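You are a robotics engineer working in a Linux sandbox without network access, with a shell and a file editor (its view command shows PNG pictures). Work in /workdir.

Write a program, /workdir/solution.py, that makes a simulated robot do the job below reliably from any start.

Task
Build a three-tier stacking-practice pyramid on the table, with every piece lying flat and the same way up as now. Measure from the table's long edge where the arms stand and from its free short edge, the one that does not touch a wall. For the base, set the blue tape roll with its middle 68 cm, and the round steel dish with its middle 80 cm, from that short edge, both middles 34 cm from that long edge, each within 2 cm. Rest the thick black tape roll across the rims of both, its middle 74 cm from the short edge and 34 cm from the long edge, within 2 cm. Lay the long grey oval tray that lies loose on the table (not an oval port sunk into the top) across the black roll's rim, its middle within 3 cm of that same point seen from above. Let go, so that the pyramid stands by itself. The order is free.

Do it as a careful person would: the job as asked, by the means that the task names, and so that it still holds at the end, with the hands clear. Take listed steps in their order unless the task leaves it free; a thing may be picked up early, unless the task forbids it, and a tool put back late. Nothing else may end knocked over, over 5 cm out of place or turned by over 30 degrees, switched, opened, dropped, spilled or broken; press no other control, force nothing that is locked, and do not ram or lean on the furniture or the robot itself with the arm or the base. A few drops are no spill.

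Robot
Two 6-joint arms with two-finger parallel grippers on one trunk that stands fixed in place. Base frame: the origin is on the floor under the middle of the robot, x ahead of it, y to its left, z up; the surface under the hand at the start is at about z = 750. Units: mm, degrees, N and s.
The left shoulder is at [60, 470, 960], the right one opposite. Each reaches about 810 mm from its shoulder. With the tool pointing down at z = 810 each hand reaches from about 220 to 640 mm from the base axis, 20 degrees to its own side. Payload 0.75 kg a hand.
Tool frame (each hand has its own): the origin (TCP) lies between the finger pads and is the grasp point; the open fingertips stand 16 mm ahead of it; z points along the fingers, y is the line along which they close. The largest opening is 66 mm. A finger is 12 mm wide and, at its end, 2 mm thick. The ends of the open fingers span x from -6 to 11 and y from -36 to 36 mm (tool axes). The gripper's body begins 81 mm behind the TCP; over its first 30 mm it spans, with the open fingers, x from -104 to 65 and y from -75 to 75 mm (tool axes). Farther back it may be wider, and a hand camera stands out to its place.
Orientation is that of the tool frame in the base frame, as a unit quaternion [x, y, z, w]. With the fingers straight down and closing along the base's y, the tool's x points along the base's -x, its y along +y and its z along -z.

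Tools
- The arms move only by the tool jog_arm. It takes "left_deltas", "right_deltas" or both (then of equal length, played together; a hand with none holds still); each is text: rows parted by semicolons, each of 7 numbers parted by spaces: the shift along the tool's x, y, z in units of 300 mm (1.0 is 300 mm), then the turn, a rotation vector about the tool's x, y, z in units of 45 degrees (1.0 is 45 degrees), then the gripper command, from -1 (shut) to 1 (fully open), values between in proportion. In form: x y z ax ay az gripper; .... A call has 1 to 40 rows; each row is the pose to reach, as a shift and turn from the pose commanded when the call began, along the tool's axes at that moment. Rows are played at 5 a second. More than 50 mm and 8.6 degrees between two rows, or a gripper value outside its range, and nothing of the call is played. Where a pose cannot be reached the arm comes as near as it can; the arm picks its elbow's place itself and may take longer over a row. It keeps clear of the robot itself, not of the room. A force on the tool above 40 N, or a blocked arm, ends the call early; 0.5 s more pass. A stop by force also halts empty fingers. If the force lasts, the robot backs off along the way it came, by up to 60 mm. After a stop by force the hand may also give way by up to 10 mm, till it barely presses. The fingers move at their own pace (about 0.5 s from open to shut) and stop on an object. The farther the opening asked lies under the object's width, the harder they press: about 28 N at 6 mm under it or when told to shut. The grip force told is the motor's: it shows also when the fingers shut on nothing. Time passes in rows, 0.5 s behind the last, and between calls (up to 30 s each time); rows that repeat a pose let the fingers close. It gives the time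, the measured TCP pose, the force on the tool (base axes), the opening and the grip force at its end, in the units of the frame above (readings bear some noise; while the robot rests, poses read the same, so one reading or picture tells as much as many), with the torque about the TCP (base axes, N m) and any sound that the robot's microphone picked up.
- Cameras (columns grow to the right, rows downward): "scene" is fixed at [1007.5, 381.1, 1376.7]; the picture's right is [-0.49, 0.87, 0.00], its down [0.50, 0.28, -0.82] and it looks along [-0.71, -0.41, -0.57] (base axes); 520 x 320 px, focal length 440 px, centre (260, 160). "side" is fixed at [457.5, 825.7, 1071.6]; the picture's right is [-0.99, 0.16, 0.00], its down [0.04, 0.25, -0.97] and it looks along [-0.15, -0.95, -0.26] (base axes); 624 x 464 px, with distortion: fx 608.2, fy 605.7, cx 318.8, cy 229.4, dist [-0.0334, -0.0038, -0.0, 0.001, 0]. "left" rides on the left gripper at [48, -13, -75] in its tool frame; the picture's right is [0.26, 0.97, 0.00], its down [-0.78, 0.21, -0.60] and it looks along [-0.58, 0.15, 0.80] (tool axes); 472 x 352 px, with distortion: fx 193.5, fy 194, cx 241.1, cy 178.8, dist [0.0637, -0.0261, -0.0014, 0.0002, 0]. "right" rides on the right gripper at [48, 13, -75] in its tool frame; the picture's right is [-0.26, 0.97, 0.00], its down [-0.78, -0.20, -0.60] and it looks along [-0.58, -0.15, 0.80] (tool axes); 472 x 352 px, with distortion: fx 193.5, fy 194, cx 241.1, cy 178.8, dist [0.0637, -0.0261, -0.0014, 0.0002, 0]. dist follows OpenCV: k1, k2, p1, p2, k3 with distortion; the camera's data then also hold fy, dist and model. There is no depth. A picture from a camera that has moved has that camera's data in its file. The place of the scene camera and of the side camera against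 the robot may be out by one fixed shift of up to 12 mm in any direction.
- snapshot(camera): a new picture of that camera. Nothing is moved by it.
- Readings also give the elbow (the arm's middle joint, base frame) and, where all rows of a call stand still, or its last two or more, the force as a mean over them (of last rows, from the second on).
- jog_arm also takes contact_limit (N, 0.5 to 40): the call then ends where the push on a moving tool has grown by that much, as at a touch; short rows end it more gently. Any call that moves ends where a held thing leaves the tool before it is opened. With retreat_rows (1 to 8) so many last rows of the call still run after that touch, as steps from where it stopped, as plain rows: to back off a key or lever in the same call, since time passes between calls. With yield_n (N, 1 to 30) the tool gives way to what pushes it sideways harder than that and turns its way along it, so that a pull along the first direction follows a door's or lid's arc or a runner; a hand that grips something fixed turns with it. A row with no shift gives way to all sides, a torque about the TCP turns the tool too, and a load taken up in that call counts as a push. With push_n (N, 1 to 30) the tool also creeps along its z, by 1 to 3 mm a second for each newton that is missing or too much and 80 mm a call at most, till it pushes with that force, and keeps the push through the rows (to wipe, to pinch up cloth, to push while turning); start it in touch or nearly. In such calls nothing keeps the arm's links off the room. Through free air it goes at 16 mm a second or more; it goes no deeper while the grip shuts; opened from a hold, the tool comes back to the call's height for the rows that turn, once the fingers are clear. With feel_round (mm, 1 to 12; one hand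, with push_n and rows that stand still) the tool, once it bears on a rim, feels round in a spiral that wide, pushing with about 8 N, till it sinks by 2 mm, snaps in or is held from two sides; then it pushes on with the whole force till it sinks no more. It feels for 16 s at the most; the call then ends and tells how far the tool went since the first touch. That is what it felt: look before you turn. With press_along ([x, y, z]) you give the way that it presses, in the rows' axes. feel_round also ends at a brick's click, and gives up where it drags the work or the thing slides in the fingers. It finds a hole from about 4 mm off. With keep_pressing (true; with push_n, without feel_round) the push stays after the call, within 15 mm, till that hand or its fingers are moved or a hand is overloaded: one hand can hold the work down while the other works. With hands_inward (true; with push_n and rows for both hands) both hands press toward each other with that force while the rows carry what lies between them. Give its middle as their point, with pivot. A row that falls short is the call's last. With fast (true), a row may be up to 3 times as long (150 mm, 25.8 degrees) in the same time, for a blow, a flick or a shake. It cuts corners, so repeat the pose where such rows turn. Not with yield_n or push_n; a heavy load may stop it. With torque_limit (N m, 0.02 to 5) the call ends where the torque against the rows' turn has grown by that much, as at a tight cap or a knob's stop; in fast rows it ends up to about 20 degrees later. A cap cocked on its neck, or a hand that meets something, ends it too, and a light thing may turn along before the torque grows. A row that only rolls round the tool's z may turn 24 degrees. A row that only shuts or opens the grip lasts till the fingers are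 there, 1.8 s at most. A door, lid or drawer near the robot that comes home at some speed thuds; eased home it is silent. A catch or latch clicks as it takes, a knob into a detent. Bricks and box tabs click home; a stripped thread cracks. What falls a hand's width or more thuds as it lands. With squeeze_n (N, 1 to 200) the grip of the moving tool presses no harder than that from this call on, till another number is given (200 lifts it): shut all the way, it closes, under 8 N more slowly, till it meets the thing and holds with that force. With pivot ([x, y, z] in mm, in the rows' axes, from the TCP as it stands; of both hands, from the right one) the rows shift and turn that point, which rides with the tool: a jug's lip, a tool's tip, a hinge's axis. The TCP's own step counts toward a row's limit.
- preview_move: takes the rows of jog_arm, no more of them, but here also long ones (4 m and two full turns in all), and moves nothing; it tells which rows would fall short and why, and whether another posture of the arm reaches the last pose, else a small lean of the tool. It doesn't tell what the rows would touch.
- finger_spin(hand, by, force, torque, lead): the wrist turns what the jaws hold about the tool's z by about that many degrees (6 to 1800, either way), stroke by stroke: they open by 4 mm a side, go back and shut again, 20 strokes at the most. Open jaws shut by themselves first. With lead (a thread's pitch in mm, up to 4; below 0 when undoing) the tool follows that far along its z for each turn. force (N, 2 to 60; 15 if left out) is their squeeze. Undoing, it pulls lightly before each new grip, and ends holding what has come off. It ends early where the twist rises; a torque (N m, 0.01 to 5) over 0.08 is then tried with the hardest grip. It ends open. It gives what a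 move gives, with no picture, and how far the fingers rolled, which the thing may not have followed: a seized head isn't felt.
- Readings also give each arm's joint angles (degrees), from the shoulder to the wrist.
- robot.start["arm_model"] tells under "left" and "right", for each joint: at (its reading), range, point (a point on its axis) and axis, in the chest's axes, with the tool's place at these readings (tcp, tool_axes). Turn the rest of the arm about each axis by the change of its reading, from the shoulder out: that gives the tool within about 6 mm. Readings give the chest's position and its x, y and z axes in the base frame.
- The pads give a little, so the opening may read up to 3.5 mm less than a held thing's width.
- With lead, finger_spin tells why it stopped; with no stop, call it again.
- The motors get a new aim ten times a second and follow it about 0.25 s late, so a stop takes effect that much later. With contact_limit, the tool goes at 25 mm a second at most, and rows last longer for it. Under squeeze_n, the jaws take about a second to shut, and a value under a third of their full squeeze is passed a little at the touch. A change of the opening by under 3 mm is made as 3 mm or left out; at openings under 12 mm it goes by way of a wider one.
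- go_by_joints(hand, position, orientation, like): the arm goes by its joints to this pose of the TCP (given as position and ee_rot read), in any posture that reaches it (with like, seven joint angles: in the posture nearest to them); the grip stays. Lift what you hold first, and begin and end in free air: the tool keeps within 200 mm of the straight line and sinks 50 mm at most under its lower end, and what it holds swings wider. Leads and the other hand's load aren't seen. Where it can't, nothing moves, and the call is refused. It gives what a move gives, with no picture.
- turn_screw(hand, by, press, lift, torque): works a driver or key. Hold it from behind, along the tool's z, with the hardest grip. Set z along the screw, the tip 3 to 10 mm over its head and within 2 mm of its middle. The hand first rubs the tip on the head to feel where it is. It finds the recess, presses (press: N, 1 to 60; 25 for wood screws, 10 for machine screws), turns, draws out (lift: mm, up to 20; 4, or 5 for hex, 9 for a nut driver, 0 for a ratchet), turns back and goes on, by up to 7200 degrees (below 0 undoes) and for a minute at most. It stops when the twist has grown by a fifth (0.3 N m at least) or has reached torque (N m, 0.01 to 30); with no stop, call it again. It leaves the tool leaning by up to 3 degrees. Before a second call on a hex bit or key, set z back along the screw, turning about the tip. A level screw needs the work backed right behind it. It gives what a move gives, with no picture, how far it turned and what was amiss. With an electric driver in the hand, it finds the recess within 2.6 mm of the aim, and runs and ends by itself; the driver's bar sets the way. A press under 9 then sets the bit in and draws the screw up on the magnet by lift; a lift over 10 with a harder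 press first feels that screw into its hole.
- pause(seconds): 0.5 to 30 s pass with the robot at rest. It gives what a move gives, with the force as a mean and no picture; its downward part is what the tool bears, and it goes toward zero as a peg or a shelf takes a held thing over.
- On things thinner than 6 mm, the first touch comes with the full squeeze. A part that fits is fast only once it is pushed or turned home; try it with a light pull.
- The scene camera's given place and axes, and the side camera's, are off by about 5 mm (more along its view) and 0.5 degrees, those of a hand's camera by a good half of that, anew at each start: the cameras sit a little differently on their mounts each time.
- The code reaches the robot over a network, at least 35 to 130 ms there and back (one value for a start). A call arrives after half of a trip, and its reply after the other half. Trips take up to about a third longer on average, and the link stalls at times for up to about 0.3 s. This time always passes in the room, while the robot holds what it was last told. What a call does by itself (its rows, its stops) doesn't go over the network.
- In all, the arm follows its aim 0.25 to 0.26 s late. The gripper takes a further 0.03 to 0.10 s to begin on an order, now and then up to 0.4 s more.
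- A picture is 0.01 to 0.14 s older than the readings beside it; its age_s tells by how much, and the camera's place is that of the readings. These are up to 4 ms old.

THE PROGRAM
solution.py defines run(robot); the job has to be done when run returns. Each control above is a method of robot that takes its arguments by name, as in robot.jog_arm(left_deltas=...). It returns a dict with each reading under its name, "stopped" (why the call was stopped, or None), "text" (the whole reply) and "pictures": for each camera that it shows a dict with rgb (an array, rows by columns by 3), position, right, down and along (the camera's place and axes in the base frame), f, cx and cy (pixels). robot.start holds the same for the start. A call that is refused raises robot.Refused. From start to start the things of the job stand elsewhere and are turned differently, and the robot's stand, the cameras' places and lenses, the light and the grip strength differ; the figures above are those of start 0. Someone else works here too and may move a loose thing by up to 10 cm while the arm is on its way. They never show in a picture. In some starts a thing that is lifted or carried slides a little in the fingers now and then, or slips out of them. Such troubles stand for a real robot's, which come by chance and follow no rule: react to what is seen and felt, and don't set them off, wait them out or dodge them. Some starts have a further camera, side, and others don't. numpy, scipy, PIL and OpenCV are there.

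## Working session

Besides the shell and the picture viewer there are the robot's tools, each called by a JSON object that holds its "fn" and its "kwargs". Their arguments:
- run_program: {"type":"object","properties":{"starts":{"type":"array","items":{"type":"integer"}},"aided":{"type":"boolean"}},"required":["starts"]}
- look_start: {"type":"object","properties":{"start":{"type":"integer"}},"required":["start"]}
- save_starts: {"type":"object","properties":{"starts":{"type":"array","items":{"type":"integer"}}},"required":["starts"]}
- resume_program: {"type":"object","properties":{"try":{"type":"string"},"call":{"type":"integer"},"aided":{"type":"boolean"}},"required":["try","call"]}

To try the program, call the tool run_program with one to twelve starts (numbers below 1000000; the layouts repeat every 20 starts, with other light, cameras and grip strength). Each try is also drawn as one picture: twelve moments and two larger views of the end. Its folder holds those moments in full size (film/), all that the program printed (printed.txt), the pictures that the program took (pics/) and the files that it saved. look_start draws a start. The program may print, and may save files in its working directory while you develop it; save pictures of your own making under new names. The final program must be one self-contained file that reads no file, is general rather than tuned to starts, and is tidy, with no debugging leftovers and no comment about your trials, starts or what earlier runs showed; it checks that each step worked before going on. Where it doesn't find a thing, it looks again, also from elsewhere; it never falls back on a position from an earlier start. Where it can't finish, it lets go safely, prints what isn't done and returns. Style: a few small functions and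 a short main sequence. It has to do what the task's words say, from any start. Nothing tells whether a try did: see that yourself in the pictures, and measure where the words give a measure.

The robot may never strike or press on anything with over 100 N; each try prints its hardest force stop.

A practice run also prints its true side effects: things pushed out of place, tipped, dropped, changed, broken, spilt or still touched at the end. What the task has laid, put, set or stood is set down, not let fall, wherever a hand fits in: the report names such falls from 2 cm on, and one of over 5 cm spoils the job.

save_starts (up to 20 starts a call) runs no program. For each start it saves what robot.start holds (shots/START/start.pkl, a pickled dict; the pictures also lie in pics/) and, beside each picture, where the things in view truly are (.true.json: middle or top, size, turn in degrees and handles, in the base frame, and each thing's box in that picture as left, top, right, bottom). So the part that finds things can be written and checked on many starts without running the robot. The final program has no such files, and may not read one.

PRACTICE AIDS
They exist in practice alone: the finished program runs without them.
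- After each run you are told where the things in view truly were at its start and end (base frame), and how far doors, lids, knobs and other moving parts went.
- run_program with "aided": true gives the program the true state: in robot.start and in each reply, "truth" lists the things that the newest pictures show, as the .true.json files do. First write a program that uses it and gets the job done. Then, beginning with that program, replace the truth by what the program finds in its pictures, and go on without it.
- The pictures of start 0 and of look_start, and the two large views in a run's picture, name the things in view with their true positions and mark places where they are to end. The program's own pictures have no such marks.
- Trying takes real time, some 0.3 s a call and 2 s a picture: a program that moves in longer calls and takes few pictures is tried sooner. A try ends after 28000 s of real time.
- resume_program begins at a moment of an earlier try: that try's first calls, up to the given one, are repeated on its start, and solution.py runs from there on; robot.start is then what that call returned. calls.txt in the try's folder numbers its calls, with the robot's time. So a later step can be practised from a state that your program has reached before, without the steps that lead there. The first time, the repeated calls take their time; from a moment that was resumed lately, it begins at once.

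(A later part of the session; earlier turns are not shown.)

```bash
cd /workdir && ls -la . dev runs && cat dev/p1_vision.py
```

```text
.:
total 32
drwxr-xr-x  7 agent agent 4096 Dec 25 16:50 .
drwxr-xr-x 22 root  root  4096 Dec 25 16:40 ..
drwxr-xr-x  2 agent agent 4096 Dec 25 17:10 dev
drwxr-xr-x  2 agent agent 4096 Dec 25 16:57 pics
drwxr-xr-x  6 agent agent 4096 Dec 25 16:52 runs
drwxr-xr-x 22 agent agent 4096 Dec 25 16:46 shots
-rw-r--r--  1 agent agent 3396 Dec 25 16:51 solution.py
drwxr-xr-x  3 agent agent 4096 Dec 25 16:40 start0

dev:
total 53988
drwxr-xr-x 2 agent agent     4096 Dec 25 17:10 .
drwxr-xr-x 7 agent agent     4096 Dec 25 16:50 ..
-rw-r--r-- 1 agent agent     5322 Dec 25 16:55 cal.py
-rw-r--r-- 1 agent agent 17949934 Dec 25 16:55 cal_003_start0.pkl
-rw-r--r-- 1 agent agent 18317172 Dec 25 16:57 cal_003_start15.pkl
-rw-r--r-- 1 agent agent 18090288 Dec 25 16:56 cal_003_start7.pkl
-rw-r--r-- 1 agent agent      869 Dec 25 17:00 cmdchk.py
-rw-r--r-- 1 agent agent   851550 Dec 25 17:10 det.pkl
-rw-r--r-- 1 agent agent     1563 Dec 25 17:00 fing.py
-rw-r--r-- 1 agent agent     2034 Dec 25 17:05 fing2.py
-rw-r--r-- 1 agent agent     1347 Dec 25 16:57 geo.py
-rw-r--r-- 1 agent agent     3210 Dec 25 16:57 kin.py
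-rw-r--r-- 1 agent agent    14667 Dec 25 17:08 p1_vision.py
-rw-r--r-- 1 agent agent     1466 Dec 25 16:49 probe_base.py
-rw-r--r-- 1 agent agent     2222 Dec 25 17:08 t_det.py
-rw-r--r-- 1 agent agent     1018 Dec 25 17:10 t_det2.py
-rw-r--r-- 1 agent agent     1158 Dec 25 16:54 util.py

runs:
total 24
drwxr-xr-x 6 agent agent 4096 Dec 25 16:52 .
drwxr-xr-x 7 agent agent 4096 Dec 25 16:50 ..
drwxr-xr-x 4 agent agent 4096 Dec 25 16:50 002_start0
drwxr-xr-x 4 agent agent 4096 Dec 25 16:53 003_start0
drwxr-xr-x 4 agent agent 4096 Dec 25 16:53 003_start15
drwxr-xr-x 4 agent agent 4096 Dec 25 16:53 003_start7
"""Build a three-tier pyramid from two tape rolls, a steel dish and an oval tray.

Every picture adds outlines of the pieces and of the table's edges to one least-squares
estimate, which holds their places and also the errors of the arms' readings.
Poses are 4 x 4 matrices in the base frame; lengths are in mm.
"""
from collections import namedtuple
from copy import copy
from itertools import product

import cv2
import numpy as np
from scipy.spatial.transform import Rotation

TABLE_Z = 750.0
PLINTH = np.array([[-250.0, -610.0, 770.0], [170.0, 610.0, 833.0]])  # the box that carries the arms

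# Seen from above, a piece is the set of points within `radius` of a line of length 2 * `half`.
# It is pinched by its wall, which lies `wall` from that line and leans out by `flare` degrees,
# with the fingertips `depth` below the rim. Its goal is given from the long and the short edge.
Piece = namedtuple("Piece", "name radius half height core wall flare depth opening goal level")
BLUE = Piece("blue tape roll", 55.7, 0, 25.5, 39.4, 47, 0, 19, 52, (340, 680), 0)
DISH = Piece("steel dish", 52.5, 0, 23.5, None, 47, 14, 15, 32, (340, 800), 0)
BLACK = Piece("black tape roll", 57.3, 0, 48, 39.4, 48, 0, 30, 52, (340, 740), 25)
TRAY = Piece("oval tray", 27.4, 67.5, 22.5, None, 25.5, 4, 13, 28, (340, 740), 73)
PIECES = (BLUE, DISH, BLACK, TRAY)


# ---------------------------------------------------------------- geometry

def pose_of(position=(0, 0, 0), axes=np.eye(3)):
    pose = np.eye(4)
    pose[:3, :3], pose[:3, 3] = axes, position
    return pose


def turn(axis, degrees):
    return pose_of(axes=Rotation.from_euler(axis, degrees, degrees=True).as_matrix())


def carry(pose, points):
    return points @ pose[:3, :3].T + pose[:3, 3]


def difference(start, end):
    """The shift and the rotation vector (degrees) from one pose to another, in the first one's axes."""
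    step = np.linalg.inv(start) @ end
    return step[:3, 3], Rotation.from_matrix(step[:3, :3]).as_rotvec(degrees=True)


def heading(pose):
    """The turn about the vertical that a pose holds."""
    return np.degrees(np.arctan2(pose[1, 0] - pose[0, 1], pose[0, 0] + pose[1, 1]))


def tilt(pose):
    return np.degrees(np.arccos(np.clip(pose[2, 2], -1, 1)))


def hinges(axes, points):
    """Screws that turn by one degree about lines."""
    return np.radians(np.hstack([axes, np.cross(points, axes)]))


def freedoms(pose, turns, shifts):
    """Six screws that turn about and shift along the axes of a pose by the given amounts."""
    axes = pose[:3, :3].T
    screws = np.vstack([hinges(axes, pose[:3, 3]), np.hstack([0 * axes, axes])])
    return screws * np.r_[np.ones(3) * turns, np.ones(3) * shifts][:, None]


def chain(screws, amounts):
    """The motion made by a chain of screws, and the screws as that motion leaves them."""
    spin, slide = screws[:, :3] * amounts[:, None], screws[:, 3:] * amounts[:, None]
    angle = np.maximum(np.linalg.norm(spin, axis=1, keepdims=True), 1e-4)
    across = np.cross(spin, slide)
    steps = np.tile(np.eye(4), (len(screws), 1, 1))
    steps[:, :3, :3] = Rotation.from_rotvec(spin).as_matrix()
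    steps[:, :3, 3] = (slide + across * (1 - np.cos(angle)) / angle ** 2
                       + np.cross(spin, across) * (angle - np.sin(angle)) / angle ** 3)
    for i in range(1, len(steps)):
        steps[i] = steps[i - 1] @ steps[i]
    spin, slide = np.einsum("nij,nkj->kni", steps[:, :3, :3], screws.reshape(-1, 2, 3))
    return steps[-1], np.hstack([spin, slide + np.cross(steps[:, :3, 3], spin)])


def oval(radius, half, z, step=5.0):
    """Points and outward normals round an oval with straight sides, or round a circle."""
    arc = np.linspace(-np.pi / 2, np.pi / 2, round(np.pi * radius / step), endpoint=False)
    side = np.arange(half, -half, -step)
    angle = np.r_[arc, np.full(len(side), np.pi / 2)]
    normals = np.c_[np.cos(angle), np.sin(angle), 0 * angle]
    points = radius * normals + np.outer(np.r_[np.full(len(arc), half), side], [1, 0, 0])
    return np.vstack([points, -points]) + [0, 0, z], np.vstack([normals, -normals])


def hull_points(piece, grow=0.0, step=12.0):
    return np.vstack([oval(piece.radius + grow, piece.half, z, step)[0] for z in (0, piece.height)])


def beside(piece, pose, points):
    """How far points lie outside a piece's footprint."""
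    local = carry(np.linalg.inv(pose), points)
    return np.hypot(np.maximum(abs(local[..., 0]) - piece.half, 0), local[..., 1]) - piece.radius


def finger_points(opening):
    """Corners of both fingers at several heights, as an array [finger, point, xyz] in the tool frame."""
    z = np.linspace(16, -68, 13)
    low, high = np.interp(z, [-68, 16], [-30, -1.5]), np.interp(z, [-68, 16], [36, 9.5])
    inner, outer = 0 * z, np.interp(z, [-68, -35, 16], [25, 24, 2.5])
    finger = np.vstack([np.c_[x, y + opening / 2, z] for x in (low, high) for y in (inner, outer)])
    return np.array([finger, finger * [1, -1, 1]])


# ---------------------------------------------------------------- outlines in pictures

# A cue is a filter across an outline: (picture layer, offset outward, weight).
RIM = (("warm", 1, 1), ("warm", -1, -1))
CORE = (("light", 0, 0.5), ("light", 2, -0.25), ("light", -2, -0.25), ("warm", 0, 0.3), ("warm", 2, -0.3))
SILHOUETTE = (("grey", 1, 1), ("grey", -1, -1))
BRINK = (("foreign", 1, 1), ("foreign", -1, -1))

Outline = namedtuple("Outline", "points normals tangents cue")
Marks = namedtuple("Marks", "points pixels normals noise")


def level_outline(points, normals, cue):
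    return Outline(points, normals, np.cross([0, 0, 1], normals), cue)


def piece_outlines(piece):
    outlines = [level_outline(*oval(piece.radius, piece.half, piece.height), RIM)]
    if piece.core:
        outlines.append(level_outline(*oval(piece.core, 0, piece.height + 0.5), CORE))
    return outlines


def table_outlines(short, long):
    """The short and the long edge, from their common corner on."""
    x, y = np.arange(10.0, short, 10), -np.arange(10.0, long, 10)
    return [level_outline(np.outer(x, [1, 0, 0]), np.outer(0 * x + 1, [0, 1, 0]), BRINK),
            level_outline(np.outer(y, [0, 1, 0]), np.outer(0 * y + 1, [-1, 0, 0]), BRINK)]


def finger_outlines(opening):
    """The edges of the fingers that a hand camera sees against the background."""
    edges = (((-1, 0, 16), (-19.1, 4.8, -35), (-1, 0, 0), 14), ((8.5, 2.5, 16), (17, 19.7, -25), (1, 0, 0), 14),
             ((0, 0, 16), (7, 0, 16), (0, 0, 1), 6))
    outlines = []
    for (start, end, normal, count), mirror in product(edges, ([1, 1, 1], [1, -1, 1])):
        points = (np.linspace(start, end, count + 1)[1:] + [0, opening / 2, 0]) * mirror
        outlines.append(Outline(points, np.tile(normal, (count, 1)), np.gradient(points, axis=0) / 4, SILHOUETTE))
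    return outlines


class View:
    """A picture with its camera, its colour layers and the mask of what is hidden in it."""

    def __init__(self, picture):
        axes = np.transpose([picture[name] for name in ("right", "down", "along")])
        self.pose = pose_of(picture["position"], Rotation.from_matrix(axes).as_matrix())
        self.focal = np.array([picture["f"], picture.get("fy", picture["f"])])
        self.centre = np.array([picture["cx"], picture["cy"]])
        self.distortion = picture.get("dist", np.zeros(5))
        red, green, blue = cv2.split(cv2.GaussianBlur(np.float32(picture["rgb"]), (0, 0), 0.8) + 8)
        self.layers = {"warm": np.log(red / blue), "rosy": np.log(red * blue / green ** 2),
                       "light": np.log(red + green + blue), "clear": np.ones_like(red)}

    def table_colour(self):
        x, y = np.meshgrid(np.arange(280, 700, 10), np.arange(-400, 500, 10))
        pixels = self.project(np.dstack([x, y, 0 * x + TABLE_Z]))
        clear = self.sample("clear", pixels) > 0.99
        return {name: np.median(self.sample(name, pixels)[clear]) for name in ("warm", "rosy", "light")}

    def refer_to(self, table_colour):
        """Express all colours relative to the bare table's."""
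        for name, value in table_colour.items():
            self.layers[name] -= value
        self.layers["grey"] = np.exp(self.layers["light"])
        self.layers["foreign"] = np.hypot(self.layers["warm"], self.layers["rosy"])

    def project(self, points):
        local = (points - self.pose[:3, 3]) @ self.pose[:3, :3]
        depth = np.maximum(local[..., 2], 0.55 * np.hypot(local[..., 0], local[..., 1]) + 1e-3)
        x, y = local[..., 0] / depth, local[..., 1] / depth
        k1, k2, p1, p2, k3 = self.distortion
        r2 = x * x + y * y
        scale = 1 + r2 * (k1 + r2 * (k2 + r2 * k3))
        return np.stack([x * scale + 2 * p1 * x * y + p2 * (r2 + 2 * x * x),
                         y * scale + 2 * p2 * x * y + p1 * (r2 + 2 * y * y)], -1) * self.focal + self.centre

    def sample(self, layer, pixels):
        grid = np.float32(pixels).reshape(len(pixels), -1, 2)
        return cv2.remap(self.layers[layer], grid, None, cv2.INTER_LINEAR).reshape(pixels.shape[:-1])

    def hiding(self, solids, margin=3):
        """A copy of this view in which the given convex solids are masked."""
        clear = self.layers["clear"].copy()
        for points in solids:
            ahead = (points - self.pose[:3, 3]) @ self.pose[:3, 2] > 1
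            if ahead.any():
                hull = cv2.convexHull(np.int32(np.round(self.project(points[ahead]))))
                cv2.fillConvexPoly(clear, hull, 0)
                cv2.polylines(clear, [hull], True, 0, 2 * margin)
        view = copy(self)
        view.layers = {**self.layers, "clear": clear}
        return view

    def misfit(self, pose, marks):
        """Distances of an outline from its marks, in units of their noise, and their change per screw."""
        points = carry(pose, marks.points)
        nudged = points + np.vstack([np.zeros(3), 0.1 * np.eye(3)])[:, None]
        distance = ((self.project(nudged) - marks.pixels) * marks.normals).sum(-1) / marks.noise
        slope = (distance[1:] - distance[0]).T / 0.1
        return distance[0], np.hstack([np.cross(points, slope), slope])

    def trace(self, outlines, pose, reach):
        """Seek an outline within `reach` of its expected place. Gives the marks and the count in sight."""
        found, in_sight = [], 0
        for points, normals, tangents, cue in outlines:
            pixels, outward, onward = (self.project(carry(pose, points + step)) for step in (0, normals, tangents))
            across = (onward - pixels)[:, ::-1] * [1, -1]
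            across /= np.linalg.norm(across, axis=1, keepdims=True) + 1e-9
            zoom = ((outward - pixels) * across).sum(1, keepdims=True)
            across *= np.sign(zoom)
            unit = across * np.maximum(1, 1.1 * abs(zoom))
            steps = np.linspace(-reach, reach, 8 * int(reach) + 1)
            line = pixels[:, None] + steps[:, None] * unit[:, None]
            response = sum(weight * self.sample(layer, line + offset * unit[:, None])
                           for layer, offset, weight in cue)
            clear = np.minimum(*(self.sample("clear", line + side * unit[:, None]) for side in (-2, 2))) > 0.99
            best = np.argmax(response * clear * (1 - 0.4 * (steps / reach) ** 2), axis=1)
            rows, inner = np.arange(len(best)), np.clip(best, 1, len(steps) - 2)
            good = (response[rows, best] > 0.06) & clear[rows, inner - 1] & clear[rows, inner + 1] & (best == inner)
            in_sight += clear[:, len(steps) // 2].sum()
            found.append((points[good], line[rows, best][good], across[good], np.hypot(0.4, 0.5 * zoom[good, 0])))
        return Marks(*(np.concatenate(part) for part in zip(*found))), in_sight

    def fit(self, outlines, pose, turns, shifts, reaches=(5, 4, 3, 2, 2)):
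        """Move outlines onto the picture. Gives the pose, the marks that fit, and their share of those in sight."""
        screws, amounts, start = freedoms(pose, turns, shifts), np.zeros(6), pose
        for reach in reaches:
            marks, in_sight = self.trace(outlines, pose, reach)
            if len(marks.points) < 8:
                return pose, marks, 0.0
            for _ in range(3):
                distance, slope = self.misfit(pose, marks)
                slope = slope @ screws.T
                weighted = slope.T * 0.3 / (1 + (distance / reach) ** 2)
                amounts -= np.linalg.solve(weighted @ slope + np.eye(6), weighted @ distance + amounts)
                pose = chain(screws, amounts)[0] @ start
        good = abs(self.misfit(pose, marks)[0]) < 2
        return pose, Marks(*(part[good] for part in marks)), good.sum() / max(in_sight, 1)

    def search(self, outlines, plane, extent, headings, count=3, cell=2.5):
        """The poses in a plane, within `extent` of its origin, at which outlines match the picture best."""
        layer = outlines[0].cue[0][0]
        points = np.vstack([outline.points for outline in outlines])
        normals = np.vstack([outline.normals * (-1 if outline.cue is CORE else 1) for outline in outlines])
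        size = int(np.hypot(points[:, 0], points[:, 1]).max() / cell) + 1
        span = np.int32(np.ones(2) * extent / cell)
        x, y = np.meshgrid(*(cell * np.arange(-n - size, n + size + 1) for n in span))
        pixels = self.project(carry(plane, np.dstack([x, y, 0 * x + points[0, 2]])))
        clear = cv2.erode(np.float32(self.sample("clear", pixels) > 0.99), np.ones((5, 5)))
        slope = np.dstack(np.gradient(cv2.GaussianBlur(self.sample(layer, pixels), (0, 0), 1.0), cell)[::-1])
        slope *= clear[..., None] / np.sqrt((slope ** 2).sum(2, keepdims=True) + 0.015 ** 2)
        scores = []
        for angle in headings:
            columns, rows = np.int32(np.round(carry(turn("z", angle), points)[:, :2] / cell)).T + size
            stencil = np.zeros((2 * size + 1, 2 * size + 1, 3), np.float32)
            np.add.at(stencil, (rows, columns), carry(turn("z", angle), normals) + [0, 0, 1])
            in_sight = cv2.matchTemplate(clear, stencil[..., 2], cv2.TM_CCORR)
            scores.append(cv2.matchTemplate(np.float32(slope), stencil[..., :2], cv2.TM_CCORR)
                          / (0.6 * in_sight + 0.4 * len(points)))
        score, angle, poses = np.max(scores, 0), np.argmax(scores, 0), []
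        while len(poses) < count and score.max() > 0.15:
            row, column = np.unravel_index(score.argmax(), score.shape)
            shift = pose_of([*(cell * ([column, row] - span)), 0])
            poses.append(plane @ shift @ turn("z", headings[angle[row, column]]))
            cv2.circle(score, (int(column), int(row)), int(25 / cell), 0, -1)
        return poses
```

```bash
cd /workdir && cat dev/util.py && cat dev/probe_base.py && cat solution.py | head -150
```

```text
import pickle,json,glob,os,numpy as np,cv2
def load(s): return pickle.load(open(f'/workdir/shots/{s}/start.pkl','rb'))
def truth(s):
    d={}
    for f in glob.glob(f'/workdir/shots/{s}/pics/*.true.json'):
        for t in json.load(open(f))['things']: d[t['name']]=t
    return d
def save(n,im): cv2.imwrite('/workdir/pics/'+n,cv2.cvtColor(np.ascontiguousarray(im),cv2.COLOR_RGB2BGR))
def mont(ims,n,labels=None):
    h=max(i.shape[0] for i in ims);w=max(i.shape[1] for i in ims)
    r=(len(ims)+n-1)//n
    out=np.zeros((r*h,n*w,3),np.uint8)
    for k,i in enumerate(ims):
        i=i.copy()
        if labels: cv2.putText(i,str(labels[k]),(3,15),0,0.55,(255,255,0),1)
        out[k//n*h:k//n*h+i.shape[0],k%n*w:k%n*w+i.shape[1]]=i
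    return out
def snaps(run):
    L=pickle.load(open(f'/workdir/runs/{run}/log.pkl','rb'))
    return L[0][1],[(e[1],e[2]['pictures'][e[1]],e[3],e[2].get('truth')) for e in L if e[0]=='snap']
def zoom(im,x,y,w=160,k=4,g=0.7):
    im=cv2.copyMakeBorder(im,w,w,w,w,0)
    c=im[y+w-w//2:y+w+w//2,x+w-w//2:x+w+w//2]
    c=(255*(c/255.)**g).astype(np.uint8)
    return cv2.resize(c,None,fx=k,fy=k,interpolation=cv2.INTER_CUBIC)
import numpy as np, pickle, time
from scipy.spatial.transform import Rotation as Rot
LOG=[]
def tool(yaw,lean=0,roll=0):
    return (Rot.from_euler('z',yaw,degrees=True)*Rot.from_euler('y',180-lean,degrees=True)*Rot.from_euler('x',roll,degrees=True))
class P:
    def __init__(s,robot):
        s.r=robot;s.last=robot.start;s.grip={'left':1,'right':1}
        LOG.append(('start',robot.start))
    def pose(s,h): return np.array(s.last[h+'_position']),Rot.from_quat(s.last[h+'_ee_rot'])
    def move(s,h,p,R,grip=None,step=30,**kw):
        p0,R0=s.pose(h)
        d=R0.inv().apply(np.array(p)-p0);w=(R0.inv()*R).as_rotvec(degrees=True)
        n=int(max(1,np.ceil(np.linalg.norm(d)/step),np.ceil(np.linalg.norm(w)/7)))
        if grip is not None:s.grip[h]=grip
        rows=';'.join(' '.join('%.5f'%v for v in [*(d*k/n/300),*(w*k/n/45),s.grip[h]]) for k in list(range(1,n+1))+[n])
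        t=time.time()
        s.last=s.r.jog_arm(**{h+'_deltas':rows},**kw)
        p1,R1=s.pose(h)
        print(h,'to',np.round(p),'err',np.round(p1-p,1),np.round((R1*R.inv()).as_rotvec(degrees=True),1),'F',s.last[h+'_wrist_force'],'open',s.last[h+'_opening'],s.last['stopped'],list(s.last.get('pictures',{})),'t',s.last['time'],'real %.1f'%(time.time()-t))
        LOG.append(('move',h,p,R.as_quat(),s.last))
        return s.last
    def snap(s,c):
        r=s.r.snapshot(camera=c); LOG.append(('snap',c,r,s.last)); return r
def dump():
    pickle.dump(LOG,open('log.pkl','wb'))
import numpy as np, pickle, time
from scipy.spatial.transform import Rotation as Rot
LOG=[]
def tool(yaw,lean=0,roll=0):
    return (Rot.from_euler('z',yaw,degrees=True)*Rot.from_euler('y',180-lean,degrees=True)*Rot.from_euler('x',roll,degrees=True))
class P:
    def __init__(s,robot):
        s.r=robot;s.last=robot.start;s.grip={'left':1,'right':1}
        LOG.append(('start',robot.start))
    def pose(s,h): return np.array(s.last[h+'_position']),Rot.from_quat(s.last[h+'_ee_rot'])
    def move(s,h,p,R,grip=None,step=30,**kw):
        p0,R0=s.pose(h)
        d=R0.inv().apply(np.array(p)-p0);w=(R0.inv()*R).as_rotvec(degrees=True)
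        n=int(max(1,np.ceil(np.linalg.norm(d)/step),np.ceil(np.linalg.norm(w)/7)))
        if grip is not None:s.grip[h]=grip
        rows=';'.join(' '.join('%.5f'%v for v in [*(d*k/n/300),*(w*k/n/45),s.grip[h]]) for k in list(range(1,n+1))+[n])
        t=time.time()
        s.last=s.r.jog_arm(**{h+'_deltas':rows},**kw)
        p1,R1=s.pose(h)
        print(h,'to',np.round(p),'err',np.round(p1-p,1),np.round((R1*R.inv()).as_rotvec(degrees=True),1),'F',s.last[h+'_wrist_force'],'open',s.last[h+'_opening'],s.last['stopped'],list(s.last.get('pictures',{})),'t',s.last['time'],'real %.1f'%(time.time()-t))
        LOG.append(('move',h,p,R.as_quat(),s.last))
        return s.last
    def snap(s,c):
        r=s.r.snapshot(camera=c); LOG.append(('snap',c,r,s.last)); return r
def dump():
    pickle.dump(LOG,open('log.pkl','wb'))
def run(robot):
    p=P(robot)
    T={t['name']:t for t in robot.start['truth']}
    b=np.array(T['masking tape']['centre']);k=np.array(T['duct tape']['centre']);d=np.array(T['steel parts dish']['centre']);t=np.array(T['left cable port cover']['centre'])
    def go(h,pos,R,n=1):
        for i in range(n): p.move(h,pos,R,step=45)
        p.snap(h)
    p.move('right',[300,-350,1030],tool(0),step=45)
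    p.snap('scene')
    go('left',[300,150,1080],tool(0))
    go('left',[250,100,1080],tool(0,-15))
    go('left',[300,50,1050],tool(-60,-10))
    go('left',[380,50,1000],tool(-90,0))
    go('left',[450,50,950],tool(-45,20))
    go('left',[480,60,900],tool(-45,25))
    go('left',[k[0]-30,k[1],900],tool(0))
    go('left',[k[0]-30,k[1],860],tool(0))
    go('left',[k[0],k[1]+60,860],tool(-60,20))
    go('left',[b[0]-30,b[1],900],tool(0))
    go('left',[b[0]-30,b[1],850],tool(0))
    go('left',[b[0],b[1]+40,850],tool(-90))
    go('left',[b[0],b[1]+40,950],tool(-130))
    go('left',[350,400,1080],tool(-90))
    go('left',[350,400,1080],tool(0,-10))
    go('left',[350,400,1080],tool(60,-10))
    go('left',[330,560,1050],tool(90,0))
    go('left',[300,660,950],tool(90,0))
    go('left',[260,700,900],tool(130,0))
    go('left',[330,560,1050],tool(0,0))
    p.move('left',[300,350,1050],tool(0),step=45)
    go('right',[300,-150,1080],tool(0))
    go('right',[250,-100,1080],tool(0,-15))
    go('right',[300,-50,1050],tool(60,-10))
    go('right',[380,-50,1000],tool(90,0))
    go('right',[450,-50,950],tool(45,20))
    go('right',[480,-60,900],tool(45,25))
    go('right',[d[0]-50,d[1],900],tool(0))
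    go('right',[d[0]-50,d[1],840],tool(0))
    go('right',[d[0]-60,d[1]-60,830],tool(45,25))
    go('right',[t[0],t[1]-60,950],tool(90))
    go('right',[t[0],t[1]-40,860],tool(90))
    go('right',[t[0]+60,t[1],950],tool(160))
    go('right',[t[0]+20,t[1],950],tool(0,-20))
    go('right',[350,-300,1080],tool(90))
    dump()
```

```bash
cd /workdir && cat dev/cal.py dev/kin.py dev/t_det2.py dev/t_det.py dev/fing2.py; cat shots/0/pics/*scene*.true.json | head -120
```

```text
from util import *
from scipy.spatial.transform import Rotation as Rot
from scipy.ndimage import map_coordinates
from scipy.optimize import least_squares
class Cam:
    def __init__(s,p):
        s.p=np.array(p['position'],float)
        R=np.array([p['right'],p['down'],p['along']]).T
        u,_,v=np.linalg.svd(R);s.R=u@v
        s.f=np.array([p['f'],p.get('fy',p['f'])]);s.c=np.array([p['cx'],p['cy']]);s.d=np.array(p.get('dist',np.zeros(5)))
        s.rgb=p['rgb'];im=cv2.GaussianBlur(s.rgb.astype(np.float32),(0,0),0.7)
        s.warm=np.log(im[...,0]+8)-np.log(im[...,2]+8);s.lum=np.log(im.mean(2)+8)
        s.mask=np.ones(im.shape[:2],np.float32)
    def proj(s,P,R=None,p=None):
        q=(P-(s.p if p is None else p))@(s.R if R is None else R)
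        z=np.maximum(q[...,2],1);x=q[...,0]/z;y=q[...,1]/z
        r2=np.minimum(x*x+y*y,2.9);k1,k2,p1,p2,_=s.d
        g=1+k1*r2+k2*r2*r2
        return np.stack([x*g+2*p1*x*y+p2*(r2+2*x*x),y*g+p1*(r2+2*y*y)+2*p2*x*y],-1)*s.f+s.c
def samp(m,uv): return map_coordinates(m,[uv[...,1],uv[...,0]],order=1,cval=0)
def stadium(r,half,z,n=60):
    per=2*np.pi*r+4*half;t=(np.arange(n)+.5)/n*per
    P=[];N=[]
    for u in t:
        sg=1
        if u>per/2:u-=per/2;sg=-1
        if u<np.pi*r: a=u/r-np.pi/2;nn=np.array([np.cos(a),np.sin(a)]);pp=nn*r+[half,0]
        else: nn=np.array([0,1.]);pp=np.array([half-(u-np.pi*r),r])
        P.append([*(sg*pp),z]);N.append([*(sg*nn),0])
    return np.array(P),np.array(N)
G={'masking tape':[(39.5,0,25,'ridge'),(55,0,25,'edge')],'duct tape':[(39.5,0,48,'ridge'),(57.5,0,48,'edge')],'steel parts dish':[(51,0,24,'edge')],'left cable port cover':[(27,67.5,23,'edge')]}
def fingermask(sn,h):
    st=np.array([cv2.GaussianBlur(p['rgb'],(0,0),1).mean(2) for c,p,_,_ in sn if c==h])
    m=(np.percentile(st,85,axis=0)<45).astype(np.uint8)
    return 1-cv2.dilate(m,np.ones((9,9))).astype(np.float32)
def resp(c,uv,n,kind):
    if kind=='edge': return samp(c.warm,uv+n)-samp(c.warm,uv-n)
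    return samp(c.lum,uv)-.5*(samp(c.lum,uv+2*n)+samp(c.lum,uv-2*n))
def pn(c,P,N):
    uv=c.proj(P);T=np.cross([0,0,1],N);t=c.proj(P+T)-uv;n=np.stack([t[:,1],-t[:,0]],1);n/=np.linalg.norm(n,axis=1)[:,None]+1e-9
    n*=np.sign(((c.proj(P+N)-uv)*n).sum(1))[:,None]
    return uv,n
def place(t,g):
    P,N=stadium(*g[:3]);R=Rot.from_euler('z',t['yaw'],degrees=True)
    return R.apply(P)+[*t['centre'][:2],750],R.apply(N)
def measure(c,T,rad):
    out=[]
    for name,gs in G.items():
        for gi,g in enumerate(gs):
            P,N=place(T[name],g);uv,n=pn(c,P,N)
            s=np.arange(-rad,rad+.01,.25);q=uv[:,None]+s[None,:,None]*n[:,None]
            r=resp(c,q,n[:,None],g[3]);k=r.argmax(1);ok=(samp(c.mask,q).min(1)>.99)&(r.max(1)>.05)&(k>0)&(k<len(s)-1)&(((P-c.p)@c.R)[:,2]>50)
            for i in np.where(ok)[0]: out.append((P[i],N[i],q[i,k[i]],n[i],name,gi))
    return out
def solve(c,T):
    R0,p0=c.R.copy(),c.p.copy()
    pts=[(*place(T[nm],g),g[3]) for nm,gs in G.items() for g in gs]
    best=(-1,None)
    rng=np.random.default_rng(0)
    base=[pn(c,P,N) for P,N,k in pts]
    cen=np.zeros(3)
    for sig,cnt in((3,1500),(1,400),(.4,200)):
        for w in cen+rng.normal(0,sig,(cnt,3)):
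            R=Rot.from_rotvec(w,degrees=True).as_matrix()@R0;sc=0
            for (P,N,k),(uv,n) in zip(pts,base):
                u=c.proj(P[::2],R);sc+=(np.clip(resp(c,u,n[::2]*1.5,k),-.2,.25)*(samp(c.mask,u)>.99)).sum()
            if sc>best[0]:best=(sc,w)
        cen=best[1]
    x=np.r_[cen,0,0,0]
    for rad in(6,5,4,3,3,2,2):
        c.R=Rot.from_rotvec(x[:3],degrees=True).as_matrix()@R0;c.p=p0+x[3:]
        m=measure(c,T,rad)
        if len(m)<20:return None
        P=np.array([a[0] for a in m]);q=np.array([a[2] for a in m]);n=np.array([a[3] for a in m])
        f=lambda x:np.r_[((c.proj(P,Rot.from_rotvec(x[:3],degrees=True).as_matrix()@R0,p0+x[3:])-q)*n).sum(1),x[:3]/5,x[3:]/10]
        r=least_squares(f,x,loss='soft_l1',f_scale=.5);x=r.x
    c.R=Rot.from_rotvec(x[:3],degrees=True).as_matrix()@R0;c.p=p0+x[3:]
    return x,m,r
def draw(c,T):
    im=(255*(c.rgb/255.)**.7).astype(np.uint8)
    for nm,gs in G.items():
        for g in gs:
            for u in c.proj(place(T[nm],g)[0]):
                if 0<=u[0]<im.shape[1]-1 and 0<=u[1]<im.shape[0]-1: im[int(round(u[1])),int(round(u[0]))]=(255,0,0)
    return im
if __name__=='__main__':
  import sys
  np.set_printoptions(suppress=True,precision=1,linewidth=200)
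  for run in sys.argv[1:]:
    S,sn=snaps(run);T={t['name']:t for t in S['truth']};M={h:fingermask(sn,h) for h in('left','right')}
    ims=[];res=[]
    for i,(h,p,rd,tr) in enumerate(sn[1:]):
        c=Cam(p);c.mask=M[h];R0,p0=c.R,c.p
        o=solve(c,T);ims.append(draw(c,T))
        if o is None: continue
        x,m,r=o;names={a[4] for a in m}
        Rt=Rot.from_quat(rd[h+'_ee_rot']);tcp=np.array(rd[h+'_position'])
        dt=Rot.from_rotvec(x[:3],degrees=True).apply(tcp-p0)+c.p-tcp
        sd=np.sqrt(np.diag(np.linalg.inv(r.jac.T@r.jac)))*.5
        print(i,h[0],len(names),len(m),'rms %.2f'%np.median(abs(r.fun)),'w',x[:3],'wtool',Rt.inv().apply(x[:3]),'dcam',x[3:],'dtcp',dt,'sd %.2f'%sd[:3].max())
        res.append((i,h,p,rd,m,x,sd))
    pickle.dump((S,res),open(f'cal_{run}.pkl','wb'))
    save(f'cal_{run}.png',mont([ims[i] for i in (0,1,2,3,6,8,12,13,20,21,22,23,27,29,32,33)],4))
from cal import *
np.set_printoptions(suppress=True,precision=2,linewidth=220)
J=[0,1,3,4,5,6]
def axes(S,h,q):
    m=S['arm_model'][h];R=Rot.identity();t=np.zeros(3);A=[];P=[]
    for j in J:
        a=R.apply(m['axis'][j]);p=R.apply(m['point'][j])+t;A.append(a);P.append(p+S['chest position'])
        r=Rot.from_rotvec(a*(q[j]-m['at'][j]),degrees=True);R=r*R;t=r.apply(t-p)+p
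    return np.array(A),np.array(P),R.apply(m['tcp'])+t+S['chest position']
def grav(A,P,tcp):
    pts=[(P[1]+P[2])/2,(P[2]+P[4])/2,(P[4]+tcp)/2];ms=[.8,.8,1.0];first=[1,2,4]
    return np.array([sum(np.dot(A[j],np.cross(c-P[j],[0,0,-9.8*m]))/1000 for c,m,f in zip(pts,ms,first) if j<=f) for j in range(6)])
def getdata(runs):
  D={}
  for run in runs:
    S,res=pickle.load(open(f'cal_{run}.pkl','rb'))
    L=pickle.load(open(f'/workdir/runs/{run}/log.pkl','rb'))
    prev={}
    last={h:np.array(S[h+'_joint angles']) for h in('left','right')}
    for e in L:
        if e[0]=='move':
            q=np.array(e[4][e[1]+'_joint angles']);prev[e[4]['time']]=(q-last[e[1]])[J];last[e[1]]=q
    for i,h,p,rd,m,x,sd in res:
        if sd[:3].max()<.6 and abs(x[3:]).max()<30:
            A,P,tcp=axes(S,h,rd[h+'_joint angles'])
            D.setdefault((run,h),[]).append(dict(i=i,c=Cam(p),X=np.array([a[0] for a in m]),N=np.array([a[1] for a in m]),q=np.array([a[2] for a in m]),n=np.array([a[3] for a in m]),k=[(a[4],a[5]) for a in m],A=A,P=P,tcp=tcp,g=grav(A,P,tcp),dq=prev[rd['time']],rd=rd,x=x,fk=tcp-rd[h+'_position'],Rt=Rot.from_quat(rd[h+'_ee_rot'])))
  return D
DR={('duct tape',0):(-.1,.8),('duct tape',1):(-.3,-.3),('left cable port cover',0):(.5,-.7),('masking tape',0):(-.1,.8),('masking tape',1):(.7,.5),('steel parts dish',0):(1.6,-.7)}
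def pose(d,dq,cm):
    R=Rot.identity();p=d['c'].p.copy();Rc=Rot.from_matrix(d['c'].R)
    p=p+d['Rt'].apply(cm[3:]);Rc=Rot.from_rotvec(d['Rt'].apply(cm[:3]),degrees=True)*Rc
    for j in range(5,-1,-1):
        r=Rot.from_rotvec(d['A'][j]*dq[j],degrees=True);p=r.apply(p-d['P'][j])+d['P'][j];Rc=r*Rc
    return Rc.as_matrix(),p
if __name__=='__main__':
  D=getdata(('003_start0','003_start7','003_start15'))
  for key,ds in D.items():
    for d in ds:
        dr=np.array([DR[k] for k in d['k']]);d['X']=d['X']+d['N']*dr[:,:1]+np.array([0,0,1])*dr[:,1:]
    print(key,len(ds),'fk err',np.abs([d['fk'] for d in ds]).max(0))
    for mode in('off','off+g','off+g+b','off+g+base'):
        def f(v,prior=True):
            out=[]
            for d in ds:
                dq=v[:6].copy()
                if 'g' in mode: dq+=v[12:18]*d['g']
                if '+b' in mode and 'base' not in mode: dq+=v[18:24]*np.tanh(d['dq']/2)
                R,p=pose(d,dq,v[6:12])
                if 'base' in mode:
                    r=Rot.from_rotvec(v[21:24],degrees=True);p=r.apply(p-d['P'][0])+d['P'][0]+v[18:21];R=r.as_matrix()@R
                out.append(((d['c'].proj(d['X'],R,p)-d['q'])*d['n']).sum(1))
            return np.concatenate(out+[v[:6]/3,v[6:9]/.3,v[9:12]/3,v[12:18],v[18:24]/3]) if prior else out
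        r=least_squares(f,np.zeros(24),loss='soft_l1',f_scale=.5)
        print('  ',mode,'med %.2f'%np.median(abs(r.fun)),'dq',r.x[:6],'cam',r.x[6:12],'g',r.x[12:18],'b',r.x[18:])
from util import *
rows=pickle.load(open('det.pkl','rb'))
np.set_printoptions(suppress=True,precision=2,linewidth=220)
def gate(r):
    Wf,Lf,ro,Wc,Wm,Lm,Wo=r[11:18];n=r[2]
    if n.startswith('blue'): return Wf<-.62
    if n.startswith('black'): return -.6<Wf<-.17 and Wc-Wf>.12
    return -.62<Wf<-.2 and Wm<-.18 and Lm>-.8
for n in sorted({r[2] for r in rows}):
    print(n,'   q  seen  d  dist  dz  tilt | Wface Lface rosy Wcore Wmid Lmid Wout')
    fa=sorted([r for r in rows if r[2]==n and not r[4] and r[6]>.3 and gate(r) and r[5]>.5],key=lambda r:-r[5])
    seen=set()
    for r in fa:
        if (r[0],r[1]) in seen: continue
        seen.add((r[0],r[1]))
        if r[18][0,3]>600 and r[1] in('left','right') and n.startswith('oval'): continue
        print('  ',r[0],r[1],np.array(r[5:18]),r[18][:2,3].round())
    for cam in('scene','side'):
        print(' missed',cam,[s for s in range(20) if not any(r[0]==f's{s}' and r[1]==cam and r[2]==n and r[4] and gate(r) and r[5]>.6 and r[6]>.35 for r in rows)])
from util import *
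from p1_vision import *
import time,sys
np.set_printoptions(suppress=True,precision=2,linewidth=220)
NAME={BLUE:'masking tape',BLACK:'duct tape',DISH:'steel parts dish',TRAY:'left cable port cover'}
def items():
    for s in range(20):
        S=load(s)
        for c in S['pictures']: yield f's{s}',c,S['pictures'][c],S,truth(s),True
    for run in('003_start0','003_start7','003_start15'):
        S,sn=snaps(run);T={t['name']:t for t in S['truth']}
        for c in('left','right'): yield run,c,S['pictures'][c],S,T,True
        for i,(h,p,rd,tr) in enumerate(sn[1:]): yield f'{run}_{i}',h,p,rd,T,False
def feats(v,pc,pose):
    def med(r,z,layer):
        px=v.project(carry(pose,oval(r,pc.half,z)[0]));ok=v.sample('clear',px)>.99
        return np.median(v.sample(layer,px)[ok]) if ok.sum()>2 else np.nan
    h=pc.height;R=pc.radius
    return [med(R-7,h,'warm'),med(R-7,h,'light'),med(R-7,h,'rosy'),med(R*.75 if pc.half else 39.4,h,'warm'),med(R*.3,h-10,'warm'),med(R*.3,h-10,'light'),med(R+8,h,'warm')]
if __name__=='__main__':
  rows=[];ref={};t0=time.time()
  for tag,c,p,rd,T,first in items():
    v=View(p)
    if c in('left','right'):
        tool=pose_of(rd[c+'_position'],Rotation.from_quat(rd[c+'_ee_rot']).as_matrix())
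        v=v.hiding(carry(tool,finger_points(66)),8)
    if first: ref[c]=v.table_colour()
    v.refer_to(ref[c])
    for pc in PIECES:
        t=T[NAME[pc]];o=piece_outlines(pc)
        for k,ps in enumerate(v.search(o,pose_of([480,0,750]),(330,520),np.arange(0,180,6) if pc.half else [0])):
            pose,m,q=v.fit(o,ps,(5,5,5 if pc.half else 0),(10,10,15))
            d=np.linalg.norm(pose[:2,3]-t['centre'][:2]);dist=np.linalg.norm(v.pose[:3,3]-pose[:3,3])
            dt=np.linalg.norm(v.pose[:3,3]-t['centre'])
            u,w=(pose[:3,3]+[0,0,12]-v.pose[:3,3]),t['centre']-v.pose[:3,3];ang=np.degrees(np.arccos(u@w/dist/dt*dist/np.linalg.norm(u)))
            true=ang<(8 if c in('left','right') else 2.5) and d<90
            n=sum(len(a.points) for a in o)
            rows.append((tag,c,pc.name,k,true,q,len(m.points)/n,d,dist,pose[2,3]-750,tilt(pose),*feats(v,pc,pose),pose,ref[c]['warm']))
  pickle.dump(rows,open('det.pkl','wb'));print(time.time()-t0)
from fing import *
# edges: A (x- side), B (x+ side), tip
def model(g,side):
    xa0,ya0,xa1,ya1,xb0,yb0,xb1,yb1=g
    t=np.linspace(.04,1,14)[:,None]
    A0=np.array([xa0,33+ya0,16]);A1=np.array([xa1,33+ya1,-35]);B0=np.array([xb0,33+yb0,16]);B1=np.array([xb1,33+yb1,-25])
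    u=np.linspace(.2,.8,6)[:,None];C1=np.array([xb0,33+ya0,16])
    P=np.vstack([A0+(A1-A0)*t,B0+(B1-B0)*t,A0+(C1-A0)*u]);T=np.vstack([np.tile(A1-A0,(14,1)),np.tile(B1-B0,(14,1)),np.tile(C1-A0,(6,1))])
    N=np.vstack([np.tile([-1.,0,0],(14,1)),np.tile([1.,0,0],(14,1)),np.tile([0,0,1.],(6,1))])
    m=[1,side,1];return P*m,T*m/50,N*m
cs=[(h,toolcam(load(s),h)) for s in range(20) for h in('left','right')]
g=np.array([-1.5,0,-10,0,10,2,24,16.]);sh=np.zeros((40,3))
def allm(g):
    a,b=model(g,1),model(g,-1);return [np.vstack([x,y]) for x,y in zip(a,b)]
for rad in(25,20,12,8,5,3,3):
    P,T,N=allm(g);M=[]
    for (h,c),d in zip(cs,sh):
        uv=c.proj(P-d);t=c.proj(P-d+T)-uv;n=np.stack([t[:,1],-t[:,0]],1);n/=np.linalg.norm(n,axis=1)[:,None];n*=np.sign(((c.proj(P-d+N)-uv)*n).sum(1))[:,None]
        s=np.arange(-rad,rad+.01,.25);q=uv[:,None]+s[None,:,None]*n[:,None];gray=np.exp(c.lum)
        r=samp(gray,q+n[:,None])-samp(gray,q-n[:,None]);r=r*(samp(gray,q-4*n[:,None])<55);k=r.argmax(1)
        M.append((q[np.arange(len(k)),k],n,r.max(1)>8))
    def f(v):
        P=allm(v[:8])[0];D=v[8:].reshape(-1,3)
        return np.concatenate([((c.proj(P-d)-q)*n).sum(1)*ok for (h,c),d,(q,n,ok) in zip(cs,D,M)]+[D.ravel()/3*.5,[v[1]*.5]])
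    r=least_squares(f,np.r_[g,sh.ravel()],loss='soft_l1',f_scale=.7,max_nfev=15);g=r.x[:8];sh=r.x[8:].reshape(-1,3)
    print(rad,g,np.median(abs(r.fun)),sh[::2].mean(0),sh[1::2].mean(0),sh.std(0))
for s in(0,7,15):print(s,sh[2*s],sh[2*s+1])
P=allm(g)[0];ims=[]
for (h,c),d in list(zip(cs,sh))[:6]:
    im=cv2.resize((255*np.clip(c.rgb/160.,0,1)**.6).astype(np.uint8),None,fx=1.4,fy=1.4)
    for u in c.proj(P-d):cv2.circle(im,tuple(((u+.5)*1.4).astype(int)),1,(255,0,0),-1)
    ims.append(im)
save('a.png',mont(ims,3))
{"time_s": 0.0, "things": [{"name": "masking tape", "centre": [402.0, 287.0, 762.0], "size": [112.0, 112.0, 25.0], "yaw": -90.0, "tilt": 0, "foot_top_z": [750.0, 775.0], "box": [348, 229, 412, 284]}, {"name": "left table side", "top": [550.0, 10.0, 750.0], "size": [400.0, 260.0], "yaw": -90.0}, {"name": "steel parts dish", "centre": [479.0, -198.0, 762.0], "size": [105.0, 102.0, 24.0], "yaw": -14.0, "tilt": 0, "foot_top_z": [750.0, 774.0], "box": [126, 178, 177, 214]}, {"name": "duct tape", "centre": [328.0, 92.0, 774.0], "size": [115.0, 115.0, 48.0], "yaw": 47.0, "tilt": 0, "foot_top_z": [750.0, 798.0], "box": [275, 171, 330, 222]}, {"name": "left cable port cover", "centre": [227.0, -246.0, 761.0], "size": [189.0, 54.0, 23.0], "yaw": -90.0, "tilt": 0, "foot_top_z": [750.0, 773.0], "box": [171, 123, 234, 153]}, {"name": "slotted screw", "centre": [520.0, 356.0, 787.0], "moves": "turns", "axis": [0.0, 0.0, 1.0], "pivot": [520.0, 356.0, 785.0], "now": 1080.0, "shut_open": [0.0, 1080.0]}, {"name": "small cross-head screw", "centre": [520.0, 406.0, 787.0], "moves": "turns", "axis": [0.0, 0.0, 1.0], "pivot": [520.0, 406.0, 785.0], "now": 1080.0, "shut_open": [0.0, 1080.0]}, {"name": "screw practice block", "centre": [520.0, 406.0, 767.0], "size": [170.0, 85.0, 34.0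], "yaw": -90.0, "tilt": 0, "foot_top_z": [750.0, 784.0], "box": [373, 285, 474, 320]}]}
```

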